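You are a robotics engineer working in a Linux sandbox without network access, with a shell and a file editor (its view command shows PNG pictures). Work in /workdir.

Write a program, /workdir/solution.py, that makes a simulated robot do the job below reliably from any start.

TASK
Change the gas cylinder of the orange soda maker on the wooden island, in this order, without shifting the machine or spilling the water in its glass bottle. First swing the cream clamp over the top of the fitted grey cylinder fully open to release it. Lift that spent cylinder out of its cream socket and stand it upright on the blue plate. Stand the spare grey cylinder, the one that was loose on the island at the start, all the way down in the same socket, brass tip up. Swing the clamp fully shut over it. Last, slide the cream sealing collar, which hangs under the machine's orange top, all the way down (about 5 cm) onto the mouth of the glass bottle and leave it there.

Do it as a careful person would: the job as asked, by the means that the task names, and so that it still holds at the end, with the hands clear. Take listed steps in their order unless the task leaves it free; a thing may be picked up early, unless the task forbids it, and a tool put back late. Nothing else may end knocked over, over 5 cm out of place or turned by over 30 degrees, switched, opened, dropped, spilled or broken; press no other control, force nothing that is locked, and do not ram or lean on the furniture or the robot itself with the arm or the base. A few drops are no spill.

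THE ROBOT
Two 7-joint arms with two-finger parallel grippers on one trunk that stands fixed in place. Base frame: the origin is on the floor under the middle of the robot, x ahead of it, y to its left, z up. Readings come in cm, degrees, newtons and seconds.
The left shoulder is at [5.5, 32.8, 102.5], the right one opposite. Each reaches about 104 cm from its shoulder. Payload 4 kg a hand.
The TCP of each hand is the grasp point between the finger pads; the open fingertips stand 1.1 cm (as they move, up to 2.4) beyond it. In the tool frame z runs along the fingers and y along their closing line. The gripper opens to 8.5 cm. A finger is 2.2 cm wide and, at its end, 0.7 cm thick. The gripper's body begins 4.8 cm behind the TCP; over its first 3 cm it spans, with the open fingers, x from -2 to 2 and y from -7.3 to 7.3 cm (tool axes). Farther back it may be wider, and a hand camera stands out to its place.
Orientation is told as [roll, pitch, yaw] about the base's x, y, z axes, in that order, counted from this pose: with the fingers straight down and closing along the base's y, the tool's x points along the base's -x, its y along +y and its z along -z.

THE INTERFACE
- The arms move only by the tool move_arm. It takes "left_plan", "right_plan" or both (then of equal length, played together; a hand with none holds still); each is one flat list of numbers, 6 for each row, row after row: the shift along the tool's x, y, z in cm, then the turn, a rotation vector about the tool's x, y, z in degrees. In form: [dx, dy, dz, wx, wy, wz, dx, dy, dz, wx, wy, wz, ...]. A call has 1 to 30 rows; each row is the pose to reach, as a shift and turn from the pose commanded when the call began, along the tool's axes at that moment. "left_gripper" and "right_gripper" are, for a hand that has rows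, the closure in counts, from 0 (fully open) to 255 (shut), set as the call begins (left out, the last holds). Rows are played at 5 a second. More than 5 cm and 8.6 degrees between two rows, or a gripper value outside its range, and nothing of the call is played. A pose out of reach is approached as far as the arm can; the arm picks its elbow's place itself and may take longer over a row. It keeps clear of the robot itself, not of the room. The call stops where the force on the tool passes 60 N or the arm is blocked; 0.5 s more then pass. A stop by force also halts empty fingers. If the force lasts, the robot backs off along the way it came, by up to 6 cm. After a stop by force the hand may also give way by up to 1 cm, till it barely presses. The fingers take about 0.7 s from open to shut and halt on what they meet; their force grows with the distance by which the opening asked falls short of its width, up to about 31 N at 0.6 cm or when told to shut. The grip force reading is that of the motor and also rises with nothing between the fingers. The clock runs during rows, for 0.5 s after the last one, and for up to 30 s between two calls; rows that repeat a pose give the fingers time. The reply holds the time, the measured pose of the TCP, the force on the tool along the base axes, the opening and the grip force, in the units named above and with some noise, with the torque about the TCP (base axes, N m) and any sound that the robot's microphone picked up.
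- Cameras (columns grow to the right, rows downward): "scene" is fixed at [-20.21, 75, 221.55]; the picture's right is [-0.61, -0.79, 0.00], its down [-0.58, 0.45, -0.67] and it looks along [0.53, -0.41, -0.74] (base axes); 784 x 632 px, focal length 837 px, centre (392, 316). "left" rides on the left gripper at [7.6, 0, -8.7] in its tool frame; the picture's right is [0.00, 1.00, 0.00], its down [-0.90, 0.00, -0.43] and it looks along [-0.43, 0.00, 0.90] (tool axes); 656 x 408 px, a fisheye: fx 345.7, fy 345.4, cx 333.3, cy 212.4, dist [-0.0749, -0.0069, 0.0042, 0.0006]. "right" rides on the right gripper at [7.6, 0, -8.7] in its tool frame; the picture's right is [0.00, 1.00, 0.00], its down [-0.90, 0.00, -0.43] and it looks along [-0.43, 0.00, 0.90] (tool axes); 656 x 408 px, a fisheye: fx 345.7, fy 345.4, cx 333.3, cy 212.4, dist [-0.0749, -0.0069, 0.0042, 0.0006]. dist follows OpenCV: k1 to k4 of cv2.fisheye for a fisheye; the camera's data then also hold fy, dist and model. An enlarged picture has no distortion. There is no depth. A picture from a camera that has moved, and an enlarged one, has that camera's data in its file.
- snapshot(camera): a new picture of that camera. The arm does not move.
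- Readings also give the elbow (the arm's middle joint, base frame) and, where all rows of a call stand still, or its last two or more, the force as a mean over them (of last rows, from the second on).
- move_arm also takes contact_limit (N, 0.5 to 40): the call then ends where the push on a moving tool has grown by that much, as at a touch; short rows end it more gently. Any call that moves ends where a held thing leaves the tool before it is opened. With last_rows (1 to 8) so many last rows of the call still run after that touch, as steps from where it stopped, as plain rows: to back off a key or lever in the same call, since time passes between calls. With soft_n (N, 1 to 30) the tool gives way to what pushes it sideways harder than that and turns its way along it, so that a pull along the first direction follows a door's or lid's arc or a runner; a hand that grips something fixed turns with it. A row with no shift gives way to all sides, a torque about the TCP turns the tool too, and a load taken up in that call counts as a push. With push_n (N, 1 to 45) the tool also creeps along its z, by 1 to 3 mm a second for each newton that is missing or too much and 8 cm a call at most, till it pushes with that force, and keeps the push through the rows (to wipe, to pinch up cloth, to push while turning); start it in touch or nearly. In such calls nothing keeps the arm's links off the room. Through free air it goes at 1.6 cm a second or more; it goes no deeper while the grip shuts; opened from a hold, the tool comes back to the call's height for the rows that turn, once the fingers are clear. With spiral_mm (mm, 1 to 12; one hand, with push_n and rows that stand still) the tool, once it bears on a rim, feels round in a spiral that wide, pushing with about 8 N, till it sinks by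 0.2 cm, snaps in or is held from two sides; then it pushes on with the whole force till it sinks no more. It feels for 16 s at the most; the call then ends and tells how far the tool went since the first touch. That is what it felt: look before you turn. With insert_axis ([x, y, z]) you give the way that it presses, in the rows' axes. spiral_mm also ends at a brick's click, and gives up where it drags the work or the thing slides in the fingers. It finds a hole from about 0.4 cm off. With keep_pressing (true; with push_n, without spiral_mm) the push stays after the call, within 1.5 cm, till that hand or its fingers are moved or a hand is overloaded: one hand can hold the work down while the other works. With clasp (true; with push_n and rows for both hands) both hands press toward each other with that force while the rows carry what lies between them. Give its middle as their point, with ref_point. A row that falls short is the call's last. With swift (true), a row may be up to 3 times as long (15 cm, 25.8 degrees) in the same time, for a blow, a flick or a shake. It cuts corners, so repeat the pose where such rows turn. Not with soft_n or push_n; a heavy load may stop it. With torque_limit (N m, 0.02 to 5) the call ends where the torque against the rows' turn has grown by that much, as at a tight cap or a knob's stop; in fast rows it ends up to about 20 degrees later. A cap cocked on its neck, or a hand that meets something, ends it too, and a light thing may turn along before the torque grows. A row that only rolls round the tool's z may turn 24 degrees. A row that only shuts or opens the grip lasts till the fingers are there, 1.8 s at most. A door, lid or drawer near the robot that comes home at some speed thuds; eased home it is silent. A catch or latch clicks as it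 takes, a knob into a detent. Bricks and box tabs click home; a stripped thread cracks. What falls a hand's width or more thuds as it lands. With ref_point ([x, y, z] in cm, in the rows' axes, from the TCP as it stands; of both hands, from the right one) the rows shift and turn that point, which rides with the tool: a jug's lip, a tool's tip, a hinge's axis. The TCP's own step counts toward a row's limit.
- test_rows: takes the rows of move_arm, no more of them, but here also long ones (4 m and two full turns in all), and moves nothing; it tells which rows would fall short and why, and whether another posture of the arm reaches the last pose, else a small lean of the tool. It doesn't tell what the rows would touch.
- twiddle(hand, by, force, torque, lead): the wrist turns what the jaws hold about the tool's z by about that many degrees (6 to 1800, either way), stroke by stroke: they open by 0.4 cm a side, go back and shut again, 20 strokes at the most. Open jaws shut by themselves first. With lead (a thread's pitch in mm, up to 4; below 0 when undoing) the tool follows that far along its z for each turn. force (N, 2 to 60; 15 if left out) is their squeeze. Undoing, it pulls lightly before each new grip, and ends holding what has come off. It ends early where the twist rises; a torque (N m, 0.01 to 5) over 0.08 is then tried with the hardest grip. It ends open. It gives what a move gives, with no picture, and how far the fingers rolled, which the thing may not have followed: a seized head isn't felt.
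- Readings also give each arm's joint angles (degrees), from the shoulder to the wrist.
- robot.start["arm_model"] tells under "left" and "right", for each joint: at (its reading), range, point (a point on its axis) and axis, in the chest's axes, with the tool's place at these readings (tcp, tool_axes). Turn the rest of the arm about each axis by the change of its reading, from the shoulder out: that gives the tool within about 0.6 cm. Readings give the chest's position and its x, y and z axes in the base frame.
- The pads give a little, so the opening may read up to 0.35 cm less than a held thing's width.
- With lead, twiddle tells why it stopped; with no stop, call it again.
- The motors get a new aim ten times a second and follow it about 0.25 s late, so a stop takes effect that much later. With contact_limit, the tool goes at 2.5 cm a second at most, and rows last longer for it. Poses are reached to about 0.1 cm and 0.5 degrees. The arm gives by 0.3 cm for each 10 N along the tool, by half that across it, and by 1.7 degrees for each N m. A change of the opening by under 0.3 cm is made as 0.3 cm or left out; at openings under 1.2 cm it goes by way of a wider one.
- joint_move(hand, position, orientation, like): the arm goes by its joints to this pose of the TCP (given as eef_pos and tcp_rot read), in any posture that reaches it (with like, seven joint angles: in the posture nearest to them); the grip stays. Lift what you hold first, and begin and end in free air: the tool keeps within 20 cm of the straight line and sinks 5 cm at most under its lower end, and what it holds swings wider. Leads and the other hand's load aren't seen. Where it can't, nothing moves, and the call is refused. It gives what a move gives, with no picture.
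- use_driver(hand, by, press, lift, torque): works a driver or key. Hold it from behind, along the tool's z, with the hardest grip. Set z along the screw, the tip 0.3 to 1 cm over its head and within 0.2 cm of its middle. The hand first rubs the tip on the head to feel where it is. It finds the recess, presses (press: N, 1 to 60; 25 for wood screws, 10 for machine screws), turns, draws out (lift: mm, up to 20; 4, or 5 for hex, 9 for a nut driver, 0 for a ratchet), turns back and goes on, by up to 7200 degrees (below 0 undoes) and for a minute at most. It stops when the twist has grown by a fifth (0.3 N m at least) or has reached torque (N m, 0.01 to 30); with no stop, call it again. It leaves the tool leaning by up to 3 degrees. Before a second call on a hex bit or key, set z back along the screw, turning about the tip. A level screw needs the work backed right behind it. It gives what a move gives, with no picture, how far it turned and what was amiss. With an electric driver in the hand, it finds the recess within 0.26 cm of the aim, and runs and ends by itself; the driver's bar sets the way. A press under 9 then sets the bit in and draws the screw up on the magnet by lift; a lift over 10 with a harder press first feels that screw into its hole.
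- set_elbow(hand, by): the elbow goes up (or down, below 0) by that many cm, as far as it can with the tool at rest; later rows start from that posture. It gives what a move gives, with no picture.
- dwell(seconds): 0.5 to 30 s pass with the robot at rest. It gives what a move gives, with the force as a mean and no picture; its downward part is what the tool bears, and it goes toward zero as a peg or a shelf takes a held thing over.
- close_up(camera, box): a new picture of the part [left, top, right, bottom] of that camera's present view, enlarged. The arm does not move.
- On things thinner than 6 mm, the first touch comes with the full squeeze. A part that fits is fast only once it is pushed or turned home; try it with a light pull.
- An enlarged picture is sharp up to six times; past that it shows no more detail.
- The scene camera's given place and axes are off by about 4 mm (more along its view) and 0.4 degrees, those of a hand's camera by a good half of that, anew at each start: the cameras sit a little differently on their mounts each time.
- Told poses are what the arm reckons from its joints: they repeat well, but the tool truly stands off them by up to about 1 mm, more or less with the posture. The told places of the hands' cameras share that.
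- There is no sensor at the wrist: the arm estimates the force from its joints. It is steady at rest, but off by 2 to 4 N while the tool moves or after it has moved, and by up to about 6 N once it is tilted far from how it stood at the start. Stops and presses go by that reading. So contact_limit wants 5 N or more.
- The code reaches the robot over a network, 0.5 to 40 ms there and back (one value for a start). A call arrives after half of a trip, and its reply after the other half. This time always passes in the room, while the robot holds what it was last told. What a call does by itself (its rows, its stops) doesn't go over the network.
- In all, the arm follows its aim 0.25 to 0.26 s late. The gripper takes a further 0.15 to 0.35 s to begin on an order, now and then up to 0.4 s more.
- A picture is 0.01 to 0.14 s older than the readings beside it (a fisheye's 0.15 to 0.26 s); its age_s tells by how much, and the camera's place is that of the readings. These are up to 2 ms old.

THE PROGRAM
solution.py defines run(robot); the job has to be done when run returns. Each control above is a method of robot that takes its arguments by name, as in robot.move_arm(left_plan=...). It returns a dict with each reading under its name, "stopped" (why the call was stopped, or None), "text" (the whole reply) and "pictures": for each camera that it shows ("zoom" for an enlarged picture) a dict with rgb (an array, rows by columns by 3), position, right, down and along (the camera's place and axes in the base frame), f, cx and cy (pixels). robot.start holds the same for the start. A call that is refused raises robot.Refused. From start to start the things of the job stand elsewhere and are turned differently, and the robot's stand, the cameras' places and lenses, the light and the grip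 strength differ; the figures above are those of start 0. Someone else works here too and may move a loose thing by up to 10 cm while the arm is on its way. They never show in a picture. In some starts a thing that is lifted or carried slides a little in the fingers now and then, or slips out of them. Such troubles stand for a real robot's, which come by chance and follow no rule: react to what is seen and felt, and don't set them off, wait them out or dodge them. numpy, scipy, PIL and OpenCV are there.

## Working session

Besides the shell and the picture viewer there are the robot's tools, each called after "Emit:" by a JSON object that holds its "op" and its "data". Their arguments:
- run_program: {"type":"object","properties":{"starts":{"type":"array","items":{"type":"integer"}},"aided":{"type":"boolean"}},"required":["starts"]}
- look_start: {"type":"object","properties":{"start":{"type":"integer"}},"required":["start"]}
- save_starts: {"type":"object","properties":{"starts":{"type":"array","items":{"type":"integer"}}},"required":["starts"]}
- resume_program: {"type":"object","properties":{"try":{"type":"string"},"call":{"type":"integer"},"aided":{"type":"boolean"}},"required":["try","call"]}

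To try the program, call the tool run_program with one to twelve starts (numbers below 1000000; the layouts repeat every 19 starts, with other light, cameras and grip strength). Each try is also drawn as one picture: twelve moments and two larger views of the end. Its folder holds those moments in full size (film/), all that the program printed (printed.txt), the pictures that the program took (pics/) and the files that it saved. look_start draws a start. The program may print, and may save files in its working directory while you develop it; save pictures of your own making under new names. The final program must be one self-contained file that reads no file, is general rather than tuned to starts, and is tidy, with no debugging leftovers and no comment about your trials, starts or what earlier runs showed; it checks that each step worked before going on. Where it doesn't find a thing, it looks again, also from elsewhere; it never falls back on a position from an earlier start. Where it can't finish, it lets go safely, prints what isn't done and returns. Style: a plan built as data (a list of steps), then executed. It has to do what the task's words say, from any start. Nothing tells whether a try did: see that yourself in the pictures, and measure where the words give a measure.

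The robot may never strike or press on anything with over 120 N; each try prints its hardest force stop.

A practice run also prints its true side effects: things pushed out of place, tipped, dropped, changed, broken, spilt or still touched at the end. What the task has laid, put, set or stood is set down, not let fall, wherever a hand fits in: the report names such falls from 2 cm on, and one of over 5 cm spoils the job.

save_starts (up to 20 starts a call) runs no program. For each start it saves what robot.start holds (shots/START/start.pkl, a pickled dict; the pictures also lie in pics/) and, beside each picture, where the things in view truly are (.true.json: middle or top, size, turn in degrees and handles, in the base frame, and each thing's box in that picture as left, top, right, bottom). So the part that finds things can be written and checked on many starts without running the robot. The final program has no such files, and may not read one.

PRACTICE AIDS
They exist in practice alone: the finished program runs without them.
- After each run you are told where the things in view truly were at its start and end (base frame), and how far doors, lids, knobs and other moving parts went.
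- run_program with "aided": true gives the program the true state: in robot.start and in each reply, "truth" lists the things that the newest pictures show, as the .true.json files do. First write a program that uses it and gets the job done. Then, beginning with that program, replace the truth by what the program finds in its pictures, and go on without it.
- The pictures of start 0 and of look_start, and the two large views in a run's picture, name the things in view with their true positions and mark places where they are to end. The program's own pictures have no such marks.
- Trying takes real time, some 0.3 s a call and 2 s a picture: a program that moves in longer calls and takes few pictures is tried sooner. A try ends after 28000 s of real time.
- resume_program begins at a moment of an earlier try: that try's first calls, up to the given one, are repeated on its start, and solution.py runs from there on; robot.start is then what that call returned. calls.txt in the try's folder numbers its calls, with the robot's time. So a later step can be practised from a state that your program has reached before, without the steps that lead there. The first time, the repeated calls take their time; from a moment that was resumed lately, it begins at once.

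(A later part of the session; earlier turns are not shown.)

View /workdir/v/m2.png

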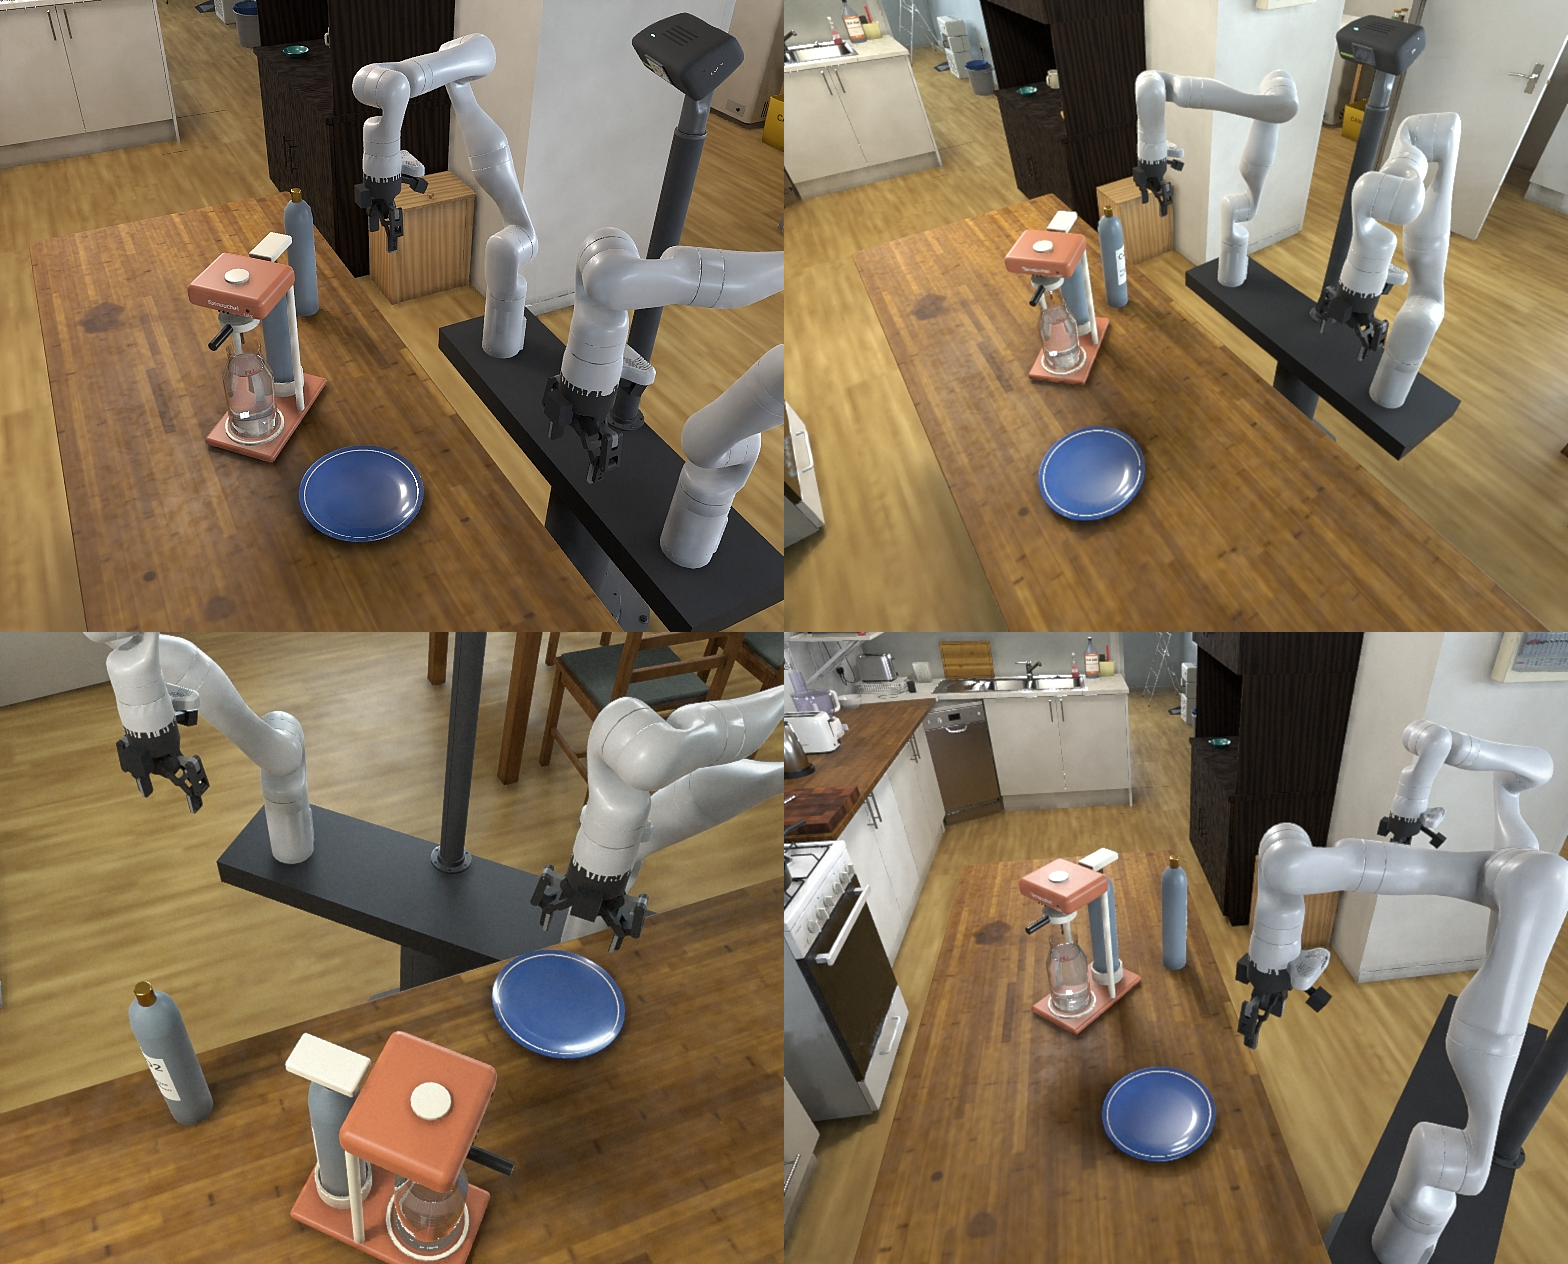

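View /workdir/v/m3.png

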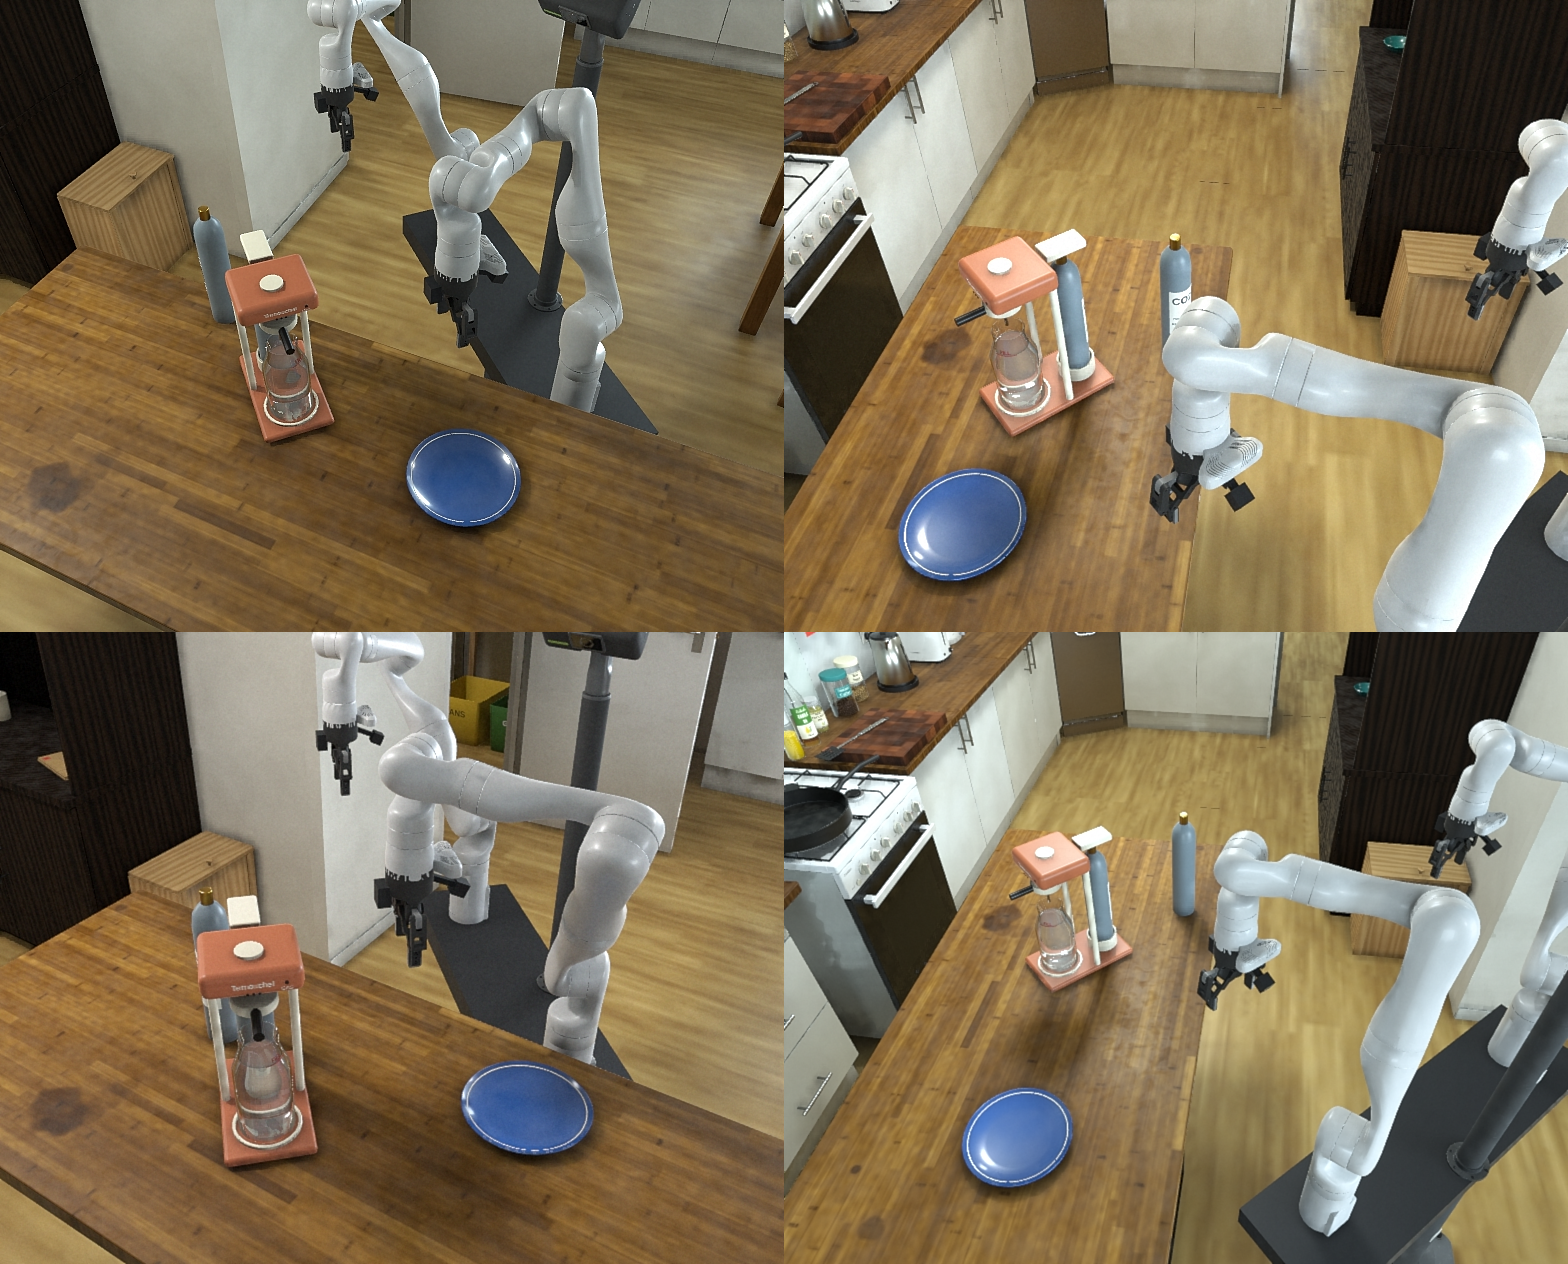

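View /workdir/v/m4.png

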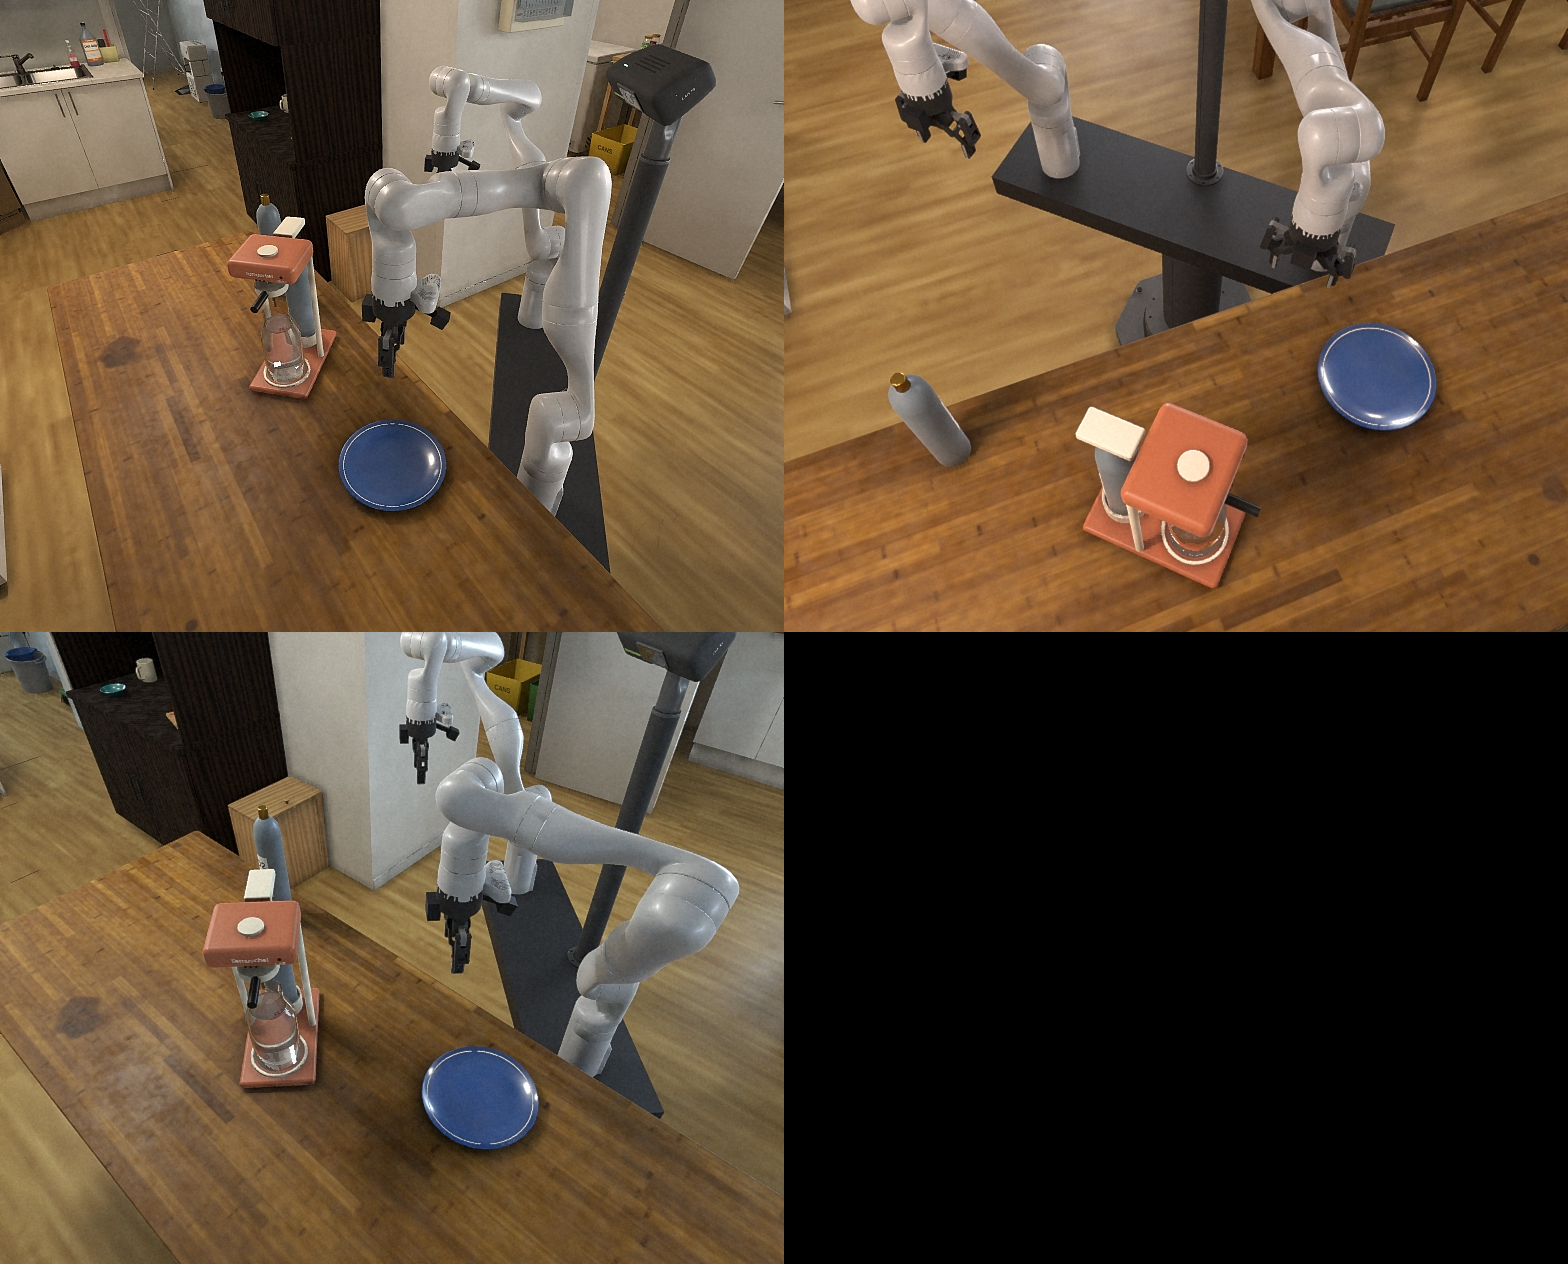

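```bash
cd /workdir; mkdir -p dev; cat > dev/base.py <<'E'
import numpy as np, cv2, pickle, time
from scipy.spatial.transform import Rotation as Rot
R0=np.diag([-1.,1,-1])
UP=np.array([0,0,1.])
def rot_of(rpy): return Rot.from_euler('xyz',rpy,degrees=True).as_matrix()@R0
def rpy_of(R):
    import warnings
    with warnings.catch_warnings():
        warnings.simplefilter('ignore')
        return Rot.from_matrix(R@R0).as_euler('xyz',degrees=True)
def aim(yaw,pitch=0,roll=0):
    y,p=np.radians([yaw,pitch])
    z=np.array([np.cos(y)*np.cos(p),np.sin(y)*np.cos(p),-np.sin(p)])
    x=np.array([np.cos(y)*np.sin(p),np.sin(y)*np.sin(p),np.cos(p)])
    return np.column_stack([x,np.cross(z,x),z])@Rot.from_euler('z',roll,degrees=True).as_matrix()
class H:
    def __init__(s,robot,hand):
        s.r=robot;s.h=hand;s.take(robot.start)
    def take(s,d):
        s.d=d
        if s.h+'_eef_pos' in d:
            s.p=np.array(d[s.h+'_eef_pos']);s.R=rot_of(d[s.h+'_tcp_rot'])
        return d
    def show(s,tag=''):
        d=s.d;h=s.h
        print(tag,'t',d['time'],d[h+'_eef_pos'],d[h+'_tcp_rot'],'F',d[h+'_ft_force'],'T',d[h+'_torque'],'gap',d[h+'_finger_gap'],d[h+'_finger_force'],'q',d[h+'_joint angles'],'stop',d['stopped'])
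    def rows(s,poses,step=3,ang=6):
        out=[];p,R=s.p,s.R
        for p1,R1 in poses:
            p1=np.array(p1,float)
            w=Rot.from_matrix(R.T@R1).as_rotvec()
            n=max(1,int(np.ceil(max(np.linalg.norm(p1-p)/step,np.degrees(np.linalg.norm(w))/ang))))
            for i in range(1,n+1):
                out.append((p+(p1-p)*i/n,R@Rot.from_rotvec(w*i/n).as_matrix()))
            p,R=p1,R1
        return out
    def go(s,poses,grip=None,step=3,ang=6,**kw):
        rows=s.rows(poses,step,ang)
        while rows:
            part,rows=rows[:30],rows[30:]
            plan=[]
            for p,R in part:
                plan+=list(s.R.T@(p-s.p))+list(Rot.from_matrix(s.R.T@R).as_rotvec(degrees=True))
            a={s.h+'_plan':[float(v) for v in plan]}
            if grip is not None:a[s.h+'_gripper']=grip
            s.take(s.r.move_arm(**a,**kw))
            if s.d['stopped']:break
        return s.d
    def jm(s,p,R,like=None):
        kw={} if like is None else {'like':[float(v) for v in like]}
        return s.take(s.r.joint_move(hand=s.h,position=[float(v) for v in p],orientation=[float(v) for v in rpy_of(R)],**kw))
E
cat dev/base.py > solution.py; cat >> solution.py <<'E'
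def run(robot):
    L=H(robot,'left')
    T={t['name']:t for t in robot.start['truth']}
    print(robot.start['truth'])
    b=T['soda maker sealing head']['box'];c=T['soda maker cylinder clamp']['box']
    d=robot.close_up(camera='scene',box=[115,200,315,430])
    print(d.keys(),d['text'],{k:(v if k!='rgb' else v.shape) for k,v in d['pictures']['zoom'].items()})
    d=robot.close_up(camera='scene',box=[125,205,285,325])
    t=time.time()
    d=L.go([(L.p+[0,0,12],L.R)]);L.show('up');print(d['text'],d['pictures'].keys(),time.time()-t)
    t=time.time()
    d=L.jm([50,30,122],aim(0,0));L.show('jm');print(d['text'],time.time()-t)
    robot.snapshot(camera='scene')
    d=L.go([([62,32,112],aim(0,-10))]);L.show('a')
    robot.close_up(camera='left',box=[228,0,528,220])
    robot.close_up(camera='left',box=[228,150,528,370])
    d=L.go([([66,34,122],aim(0,-20))]);L.show('b')
    robot.close_up(camera='left',box=[178,90,478,310])
    d=L.go([([62,30,125],aim(20,0)),([69,18,118],aim(40,0))]);L.show('c')
    robot.close_up(camera='left',box=[178,0,478,220])
    robot.close_up(camera='left',box=[178,180,478,400])
    d=robot.test_rows(left_plan=[0,0,10,0,0,0,0,0,50,0,0,0]);print(d)
E
```

```text
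(no output)
```

Emit:
{"op": "run_program", "data": {"starts": [0], "aided": true}}

```text
start 0: the program crashed; ended at 0 s after 0 calls; force stops 0; side effects: none; picture: runs/002_start0/film.png
truly, at the start (base frame, cm): soda maker cylinder clamp middle [83.2, 28.3, 123.7], turned to -0.0 degrees (shut 0.0, open 100.0); soda gas cylinder middle [83.2, 28.6, 107.8], turned 0.0 degrees; side plate middle [40.4, 32.0, 92.1], turned 9.0 degrees; soda gas cylinder middle [75.7, 2.4, 106.0], turned -161.0 degrees; soda maker cylinder bay top [83.2, 28.6, 92.8], turned -180.0 degrees; soda maker sealing head middle [83.2, 41.8, 117.4], slid to 0.06 (shut 0.0, open 5.3)
truly, at the end (base frame, cm): soda maker cylinder clamp middle [83.2, 28.3, 123.7], turned to -0.0 degrees (shut 0.0, open 100.0); soda gas cylinder middle [83.2, 28.6, 107.8], turned 0.0 degrees; side plate middle [40.4, 32.0, 92.1], turned 9.0 degrees; soda gas cylinder middle [75.7, 2.4, 106.0], turned -161.0 degrees; soda maker cylinder bay top [83.2, 28.6, 92.8], turned -180.0 degrees; soda maker sealing head middle [83.2, 41.8, 117.4], slid to 0.06 (shut 0.0, open 5.3)
truly, parts that move: soda maker cylinder clamp turns from 0 (shut) to 100 (open) degrees: -0 at the start, -0 to -0 on the way, -0 at the end; soda maker sealing head slides from 0 (shut) to 53 (open) mm: 0.6 at the start, 0.6 to 0.6 on the way, 0.6 at the end
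[{'name': 'soda maker cylinder clamp', 'centre': [83.2, 28.3, 123.7], 'handles': [[83.2, 25.0, 123.8]], 'moves': 'turns', 'axis': [-1.0, 0.0, 0.0], 'pivot': [83.2, 32.4, 124.5], 'now': -0.0, 'shut_open': [0.0, 100.0]}, {'name': 'soda gas cylinder', 'centre': [83.2, 28.6, 107.8], 'size': [6.0, 6.0, 30.0], 'yaw': 0.0, 'tilt': 0, 'foot_top_z': [92.8, 122.8]}, {'name': 'side plate', 'centre': [40.4, 32.0, 92.1], 'size': [21.0, 21.0, 2.1], 'yaw': 9.0, 'tilt': 0, 'foot_top_z': [91.0, 93.1]}, {'name': 'soda gas cylinder', 'centre': [75.7, 2.4, 106.0], 'size': [6.0, 6.0, 30.0], 'yaw': -161.0, 'tilt': 0, 'foot_top_z': [91.0, 121.0]}, {'name': 'soda maker cylinder bay', 'top': [83.2, 28.6, 92.8], 'size': [6.5, 6.5], 'yaw': -180.0}, {'name': 'soda maker sealing head', 'centre': [83.2, 41.8, 117.4], 'handles': [[83.2, 47.3, 117.3]], 'moves': 'slides', 'axis': [0.0, 0.0, -1.0], 'now': 0.06, 'shut_open': [0.0, 5.3]}]
Traceback (most recent call last):
  File "solution.py", line 56, in run
    b=T['soda maker sealing head']['box'];c=T['soda maker cylinder clamp']['box']
      ~~~~~~~~~~~~~~~~~~~~~~~~~~~~^^^^^^^
KeyError: 'box'
```

```bash
cd /workdir; sed -i "/\['box'\]/d; /print(robot.start\['truth'\])/d" solution.py
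```

```text
(no output)
```

Emit:
{"op": "run_program", "data": {"starts": [0]}}

```text
start 0: the program crashed; ended at 0 s after 0 calls; force stops 0; side effects: none; picture: runs/003_start0/film.png
truly, at the start (base frame, cm): soda maker cylinder clamp middle [83.2, 28.3, 123.7], turned to -0.0 degrees (shut 0.0, open 100.0); soda gas cylinder middle [83.2, 28.6, 107.8], turned 0.0 degrees; side plate middle [40.4, 32.0, 92.1], turned 9.0 degrees; soda gas cylinder middle [75.7, 2.4, 106.0], turned -161.0 degrees; soda maker cylinder bay top [83.2, 28.6, 92.8], turned -180.0 degrees; soda maker sealing head middle [83.2, 41.8, 117.4], slid to 0.06 (shut 0.0, open 5.3)
truly, at the end (base frame, cm): soda maker cylinder clamp middle [83.2, 28.3, 123.7], turned to -0.0 degrees (shut 0.0, open 100.0); soda gas cylinder middle [83.2, 28.6, 107.8], turned 0.0 degrees; side plate middle [40.4, 32.0, 92.1], turned 9.0 degrees; soda gas cylinder middle [75.7, 2.4, 106.0], turned -161.0 degrees; soda maker cylinder bay top [83.2, 28.6, 92.8], turned -180.0 degrees; soda maker sealing head middle [83.2, 41.8, 117.4], slid to 0.06 (shut 0.0, open 5.3)
truly, parts that move: soda maker cylinder clamp turns from 0 (shut) to 100 (open) degrees: -0 at the start, -0 to -0 on the way, -0 at the end; soda maker sealing head slides from 0 (shut) to 53 (open) mm: 0.6 at the start, 0.6 to 0.6 on the way, 0.6 at the end
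Traceback (most recent call last):
  File "solution.py", line 54, in run
    T={t['name']:t for t in robot.start['truth']}
                            ~~~~~~~~~~~^^^^^^^^^
KeyError: 'truth'
```

```bash
cd /workdir; sed -i "/robot.start\['truth'\]/d" solution.py; tail -20 solution.py
```

```text
        return s.take(s.r.joint_move(hand=s.h,position=[float(v) for v in p],orientation=[float(v) for v in rpy_of(R)],**kw))
def run(robot):
    L=H(robot,'left')
    d=robot.close_up(camera='scene',box=[115,200,315,430])
    print(d.keys(),d['text'],{k:(v if k!='rgb' else v.shape) for k,v in d['pictures']['zoom'].items()})
    d=robot.close_up(camera='scene',box=[125,205,285,325])
    t=time.time()
    d=L.go([(L.p+[0,0,12],L.R)]);L.show('up');print(d['text'],d['pictures'].keys(),time.time()-t)
    t=time.time()
    d=L.jm([50,30,122],aim(0,0));L.show('jm');print(d['text'],time.time()-t)
    robot.snapshot(camera='scene')
    d=L.go([([62,32,112],aim(0,-10))]);L.show('a')
    robot.close_up(camera='left',box=[228,0,528,220])
    robot.close_up(camera='left',box=[228,150,528,370])
    d=L.go([([66,34,122],aim(0,-20))]);L.show('b')
    robot.close_up(camera='left',box=[178,90,478,310])
    d=L.go([([62,30,125],aim(20,0)),([69,18,118],aim(40,0))]);L.show('c')
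    robot.close_up(camera='left',box=[178,0,478,220])
    robot.close_up(camera='left',box=[178,180,478,400])
    d=robot.test_rows(left_plan=[0,0,10,0,0,0,0,0,50,0,0,0]);print(d)
```

Emit:
{"op": "run_program", "data": {"starts": [0], "aided": true}}

```text
start 0: the program ran to its end; ended at 22 s after 14 calls; force stops 0; side effects: none; picture: runs/004_start0/film.png
truly, at the start (base frame, cm): soda maker cylinder clamp middle [83.2, 28.3, 123.7], turned to -0.0 degrees (shut 0.0, open 100.0); soda gas cylinder middle [83.2, 28.6, 107.8], turned 0.0 degrees; side plate middle [40.4, 32.0, 92.1], turned 9.0 degrees; soda gas cylinder middle [75.7, 2.4, 106.0], turned -161.0 degrees; soda maker cylinder bay top [83.2, 28.6, 92.8], turned -180.0 degrees; soda maker sealing head middle [83.2, 41.8, 117.4], slid to 0.06 (shut 0.0, open 5.3)
truly, at the end (base frame, cm): soda maker cylinder clamp middle [83.2, 28.3, 123.7], turned to -0.0 degrees (shut 0.0, open 100.0); soda gas cylinder middle [83.2, 28.6, 107.8], turned 0.0 degrees; side plate middle [40.4, 32.0, 92.1], turned 9.0 degrees; soda gas cylinder middle [75.7, 2.4, 106.0], turned -161.0 degrees; soda maker cylinder bay top [83.2, 28.6, 92.8], turned -180.0 degrees; soda maker sealing head middle [83.2, 41.8, 117.4], slid to 0.06 (shut 0.0, open 5.3); soda maker gas button middle [83.2, 39.8, 124.8], slid to -0.0 (shut 0.0, open 0.3); soda maker middle [83.2, 35.5, 107.7], turned -180.0 degrees; soda carafe middle [83.2, 40.8, 101.9], turned -135.0 degrees
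truly, parts that move: soda maker cylinder clamp turns from 0 (shut) to 100 (open) degrees: -0 at the start, -0 to -0 on the way, -0 at the end; soda maker sealing head slides from 0 (shut) to 53 (open) mm: 0.6 at the start, 0.6 to 0.6 on the way, 0.6 at the end; soda maker gas button slides from 0 (shut) to 3 (open) mm: -0 at the start, -0 to -0 on the way, -0 at the end
les: [116.8, -42.0, 60.0, 92.8, 37.4, 107.4, 128.2]
right_elbow: [19.31, -57.39, 134.1]
chest position: [-0.02, 0.02, 102.48]
chest axes: [[1.0, 0.0, 0.0], [0.0, 1.0, 0.0], [0.0, 0.0, 1.0]] 17.305622339248657
a t 17.1 [50.82, 30.09, 121.62] [-168.3, 89.7, 11.6] F [1.2, 0.5, 2.9] T [0.05, 0.71, -0.77] gap 8.51 0.0 q [-76.2, -28.9, -53.9, 144.9, -149.4, 52.2, 134.7] stop None
b t 21.1 [66.01, 34.04, 122.02] [179.6, 69.9, -0.1] F [0.1, 0.2, -1.5] T [0.06, 0.08, -0.91] gap 8.51 0.1 q [-166.3, -27.9, -154.2, 130.1, -175.7, 87.2, 165.4] stop None
c t 21.9 [65.91, 33.95, 122.03] [179.6, 70.1, -0.1] F [1.7, -1.2, 0.0] T [0.03, 0.29, -0.64] gap 8.51 0.0 q [-172.3, -26.7, -162.3, 130.5, -175.3, 86.9, 169.5] stop None
{'stopped': None, 'text': 'left hand would fall short: row 1, 2 (row 1: joint 1, 5 at its end (1 is at the shoulder); short by 6.2 cm and 0.0 degrees; no clear posture reaches the last pose from here)', 'left hand would fall short': 'row 1, 2 (row 1: joint 1, 5 at its end (1 is at the shoulder); short by 6.2 cm and 0.0 degrees; no clear posture reaches the last pose from here)', 'truth': [{'name': 'soda maker cylinder clamp', 'centre': [83.2, 28.3, 123.7], 'handles': [[83.2, 25.0, 123.8]], 'moves': 'turns', 'axis': [-1.0, 0.0, 0.0], 'pivot': [83.2, 32.4, 124.5], 'now': -0.0, 'shut_open': [0.0, 100.0]}, {'name': 'soda gas cylinder', 'centre': [83.2, 28.6, 107.8], 'size': [6.0, 6.0, 30.0], 'yaw': 0.0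, 'tilt': 0, 'foot_top_z': [92.8, 122.8]}, {'name': 'side plate', 'centre': [40.4, 32.0, 92.1], 'size': [21.0, 21.0, 2.1], 'yaw': 9.0, 'tilt': 0, 'foot_top_z': [91.0, 93.1]}, {'name': 'soda gas cylinder', 'centre': [75.7, 2.4, 106.0], 'size': [6.0, 6.0, 30.0], 'yaw': -161.0, 'tilt': 0, 'foot_top_z': [91.0, 121.0]}, {'name': 'soda maker cylinder bay', 'top': [83.2, 28.6, 92.8], 'size': [6.5, 6.5], 'yaw': -180.0}, {'name': 'soda maker sealing head', 'centre': [83.2, 41.8, 117.4], 'handles': [[83.2, 47.3, 117.3]], 'moves': 'slides', 'axis': [0.0, 0.0, -1.0], 'now': 0.06, 'shut_open': [0.0, 5.3]}, {'name': 'soda maker gas button', 'centre': [83.2, 39.8, 124.8], 'handles': [[83.2, 39.8, 125.1]], 'moves': 'slides', 'axis': [0.0, 0.0, -1.0], 'now': -0.0, 'shut_open': [0.0, 0.3]}, {'name': 'soda maker', 'centre': [83.2, 35.5, 107.7], 'size': [14.0, 23.5, 33.5], 'yaw': -180.0, 'tilt': 0, 'foot_top_z': [91.0, 124.5]}, {'name': 'soda carafe', 'centre': [83.2, 40.8, 101.9], 'size': [8.8, 8.5, 18.2], 'yaw': -135.0, 'tilt': 0, 'foot_top_z': [92.8, 111.0]}], 'pictures': {}}
```

```bash
cd /workdir/runs/004_start0; ls . pics film; cat calls.txt | cut -c1-200; grep -v '^right\|^chest' printed.txt | cut -c1-420 | head -50
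```

```text
.:
calls.txt
film
film.png
pics
printed.txt
solution.py

film:
00_0s.png
01_0s.png
02_15s.png
03_15s.png
04_15s.png
05_15s.png
06_15s.png
07_21s.png
08_21s.png
09_21s.png
10_22s.png
11_22s.png

pics:
000_left.json
000_left.png
000_right.json
000_right.png
000_scene.json
000_scene.png
001_zoom.json
001_zoom.png
002_zoom.json
002_zoom.png
006_scene.json
006_scene.png
008_zoom.json
008_zoom.png
009_zoom.json
009_zoom.png
012_zoom.json
012_zoom.png
014_zoom.json
014_zoom.png
015_zoom.json
015_zoom.png
1 0.1 s close_up
2 0.1 s close_up
3 1.4 s move_arm
4 15.4 s joint_move
5 15.5 s snapshot
6 17.1 s move_arm
7 17.1 s close_up
8 17.2 s close_up
9 21.1 s move_arm
10 21.1 s close_up
11 21.9 s move_arm
12 22.0 s close_up
13 22.0 s close_up
14 22.0 s test_rows
dict_keys(['stopped', 'text', '2.75 times; it has an f, cx and cy of its own', 'truth', 'pictures']) 2.75 times; it has an f, cx and cy of its own {'position': array([-20.21,  75.  , 221.55]), 'right': array([-0.6137, -0.7895,  0.    ]), 'down': array([-0.5831,  0.4533, -0.6742]), 'along': array([ 0.5323, -0.4138, -0.7385]), 'f': 2301.0, 'cx': 878.4, 'cy': 318.7, 'age_s': 0.094, 'rgb': (632, 784, 3)}
up t 1.4 [37.37, 33.54, 124.92] [0.1, -0.1, 0.0] F [-0.9, -0.1, -0.4] T [-0.01, -0.07, 0.0] gap 8.51 0.0 q [-120.7, -18.7, -82.6, 64.7, -20.7, 116.1, -151.0] stop None
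time: 1.4
left_eef_pos: [37.37, 33.54, 124.92]
left_tcp_rot: [0.1, -0.1, 0.0]
left_ft_force: [-0.9, -0.1, -0.4]
left_torque: [-0.01, -0.07, 0.0]
left_finger_gap: 8.51
left_finger_force: 0.0
left_joint angles: [-120.7, -18.7, -82.6, 64.7, -20.7, 116.1, -151.0]
left_elbow: [12.2, 20.33, 142.11]
left joints allow a turn about the tool's z of: [340.0, -20.0]
jm t 15.4 [49.97, 29.97, 122.02] [-1.8, 90.0, 178.1] F [2.2, -0.2, 0.6] T [0.05, 0.38, -0.68] gap 8.51 0.0 q [-87.6, -41.2, -48.3, 145.0, -133.5, 62.4, 114.2] stop None
time: 15.4
left_eef_pos: [49.97, 29.97, 122.02]
left_tcp_rot: [-1.8, 90.0, 178.1]
left_ft_force: [2.2, -0.2, 0.6]
left_torque: [0.05, 0.38, -0.68]
left_finger_gap: 8.51
left_finger_force: 0.0
left_joint angles: [-87.6, -41.2, -48.3, 145.0, -133.5, 62.4, 114.2]
left_elbow: [4.1, 5.0, 133.79]
a t 17.1 [50.82, 30.09, 121.62] [-168.3, 89.7, 11.6] F [1.2, 0.5, 2.9] T [0.05, 0.71, -0.77] gap 8.51 0.0 q [-76.2, -28.9, -53.9, 144.9, -149.4, 52.2, 134.7] stop None
b t 21.1 [66.01, 34.04, 122.02] [179.6, 69.9, -0.1] F [0.1, 0.2, -1.5] T [0.06, 0.08, -0.91] gap 8.51 0.1 q [-166.3, -27.9, -154.2, 130.1, -175.7, 87.2, 165.4] stop None
c t 21.9 [65.91, 33.95, 122.03] [179.6, 70.1, -0.1] F [1.7, -1.2, 0.0] T [0.03, 0.29, -0.64] gap 8.51 0.0 q [-172.3, -26.7, -162.3, 130.5, -175.3, 86.9, 169.5] stop None
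{'stopped': None, 'text': 'left hand would fall short: row 1, 2 (row 1: joint 1, 5 at its end (1 is at the shoulder); short by 6.2 cm and 0.0 degrees; no clear posture reaches the last pose from here)', 'left hand would fall short': 'row 1, 2 (row 1: joint 1, 5 at its end (1 is at the shoulder); short by 6.2 cm and 0.0 degrees; no clear posture reaches the last pose from here)', 'truth': [{'name': 'soda maker cylinde
```

View /workdir/runs/004_start0/film.png

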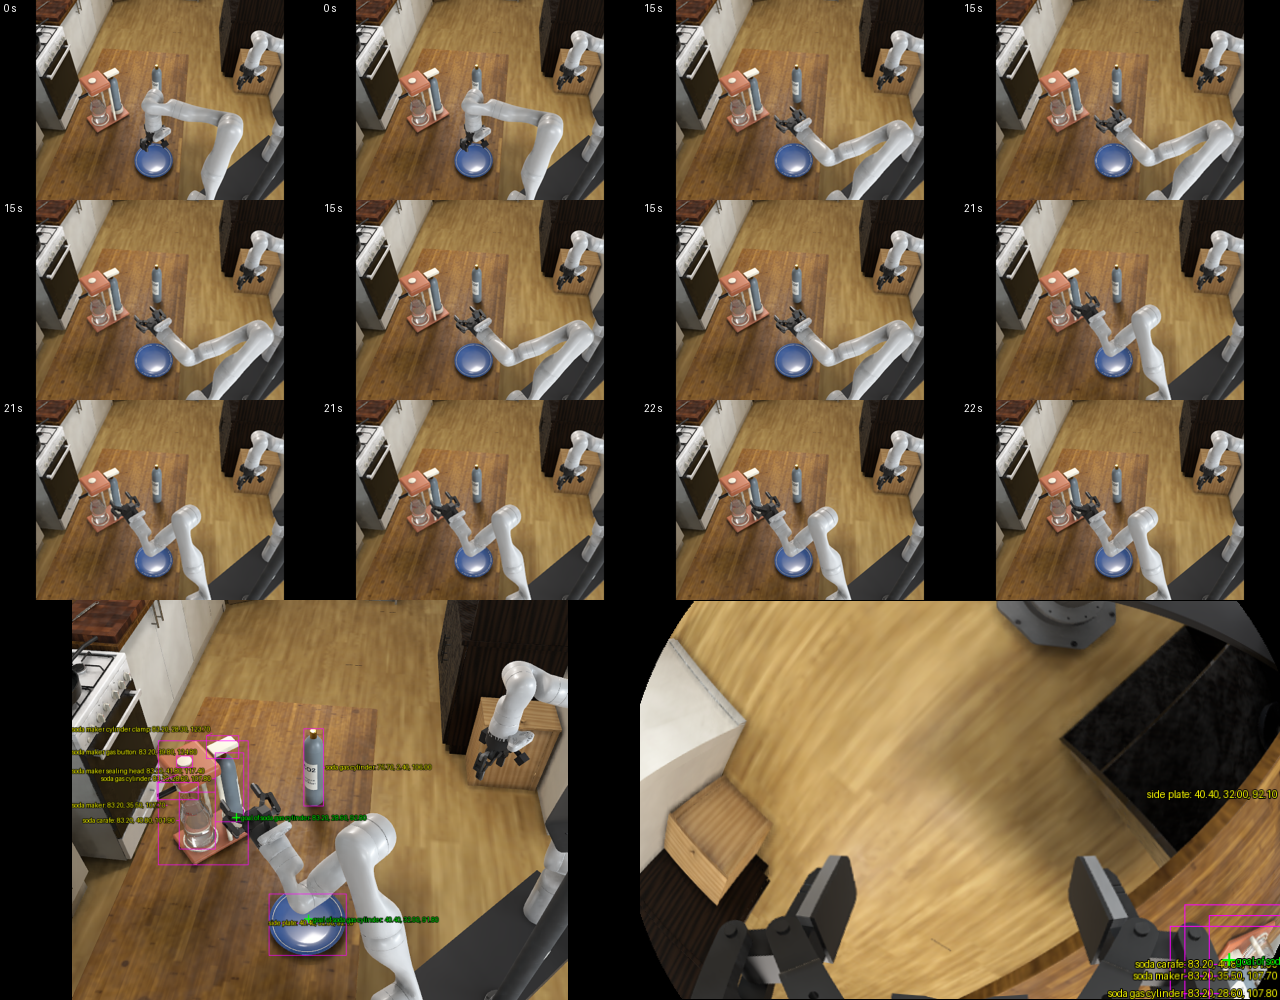

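```bash
cd /workdir; cat > dev/mont.py <<'E'
import sys
from PIL import Image
def mont(files,out,cols=2,scale=1.0):
    ims=[Image.open(f).convert('RGB') for f in files]
    ims=[i.resize((int(i.width*scale),int(i.height*scale)),Image.LANCZOS) for i in ims]
    w=max(i.width for i in ims);h=max(i.height for i in ims)
    m=Image.new('RGB',(w*min(cols,len(ims)),h*((len(ims)+cols-1)//cols)))
    for k,i in enumerate(ims): m.paste(i,((k%cols)*w,(k//cols)*h))
    m.save(out)
if __name__=='__main__':
    mont(sys.argv[4:],sys.argv[1],int(sys.argv[2]),float(sys.argv[3]))
E
cd runs/004_start0/pics; python3 ../../../dev/mont.py /workdir/v/a.png 2 1 001_zoom.png 002_zoom.png;  python3 ../../../dev/mont.py /workdir/v/b.png 2 1 008_zoom.png 012_zoom.png 014_zoom.png 015_zoom.png; cat 012_zoom.json
```

```text
{"position": [55.16, 34.05, 126.08], "right": [0.0047, -1.0, 0.0028], "down": [-0.0944, -0.0031, -0.9955], "along": [0.9955, 0.0045, -0.0945], "f": 653.5, "cx": 341.7, "cy": 357.8, "age_s": 0.229}
```

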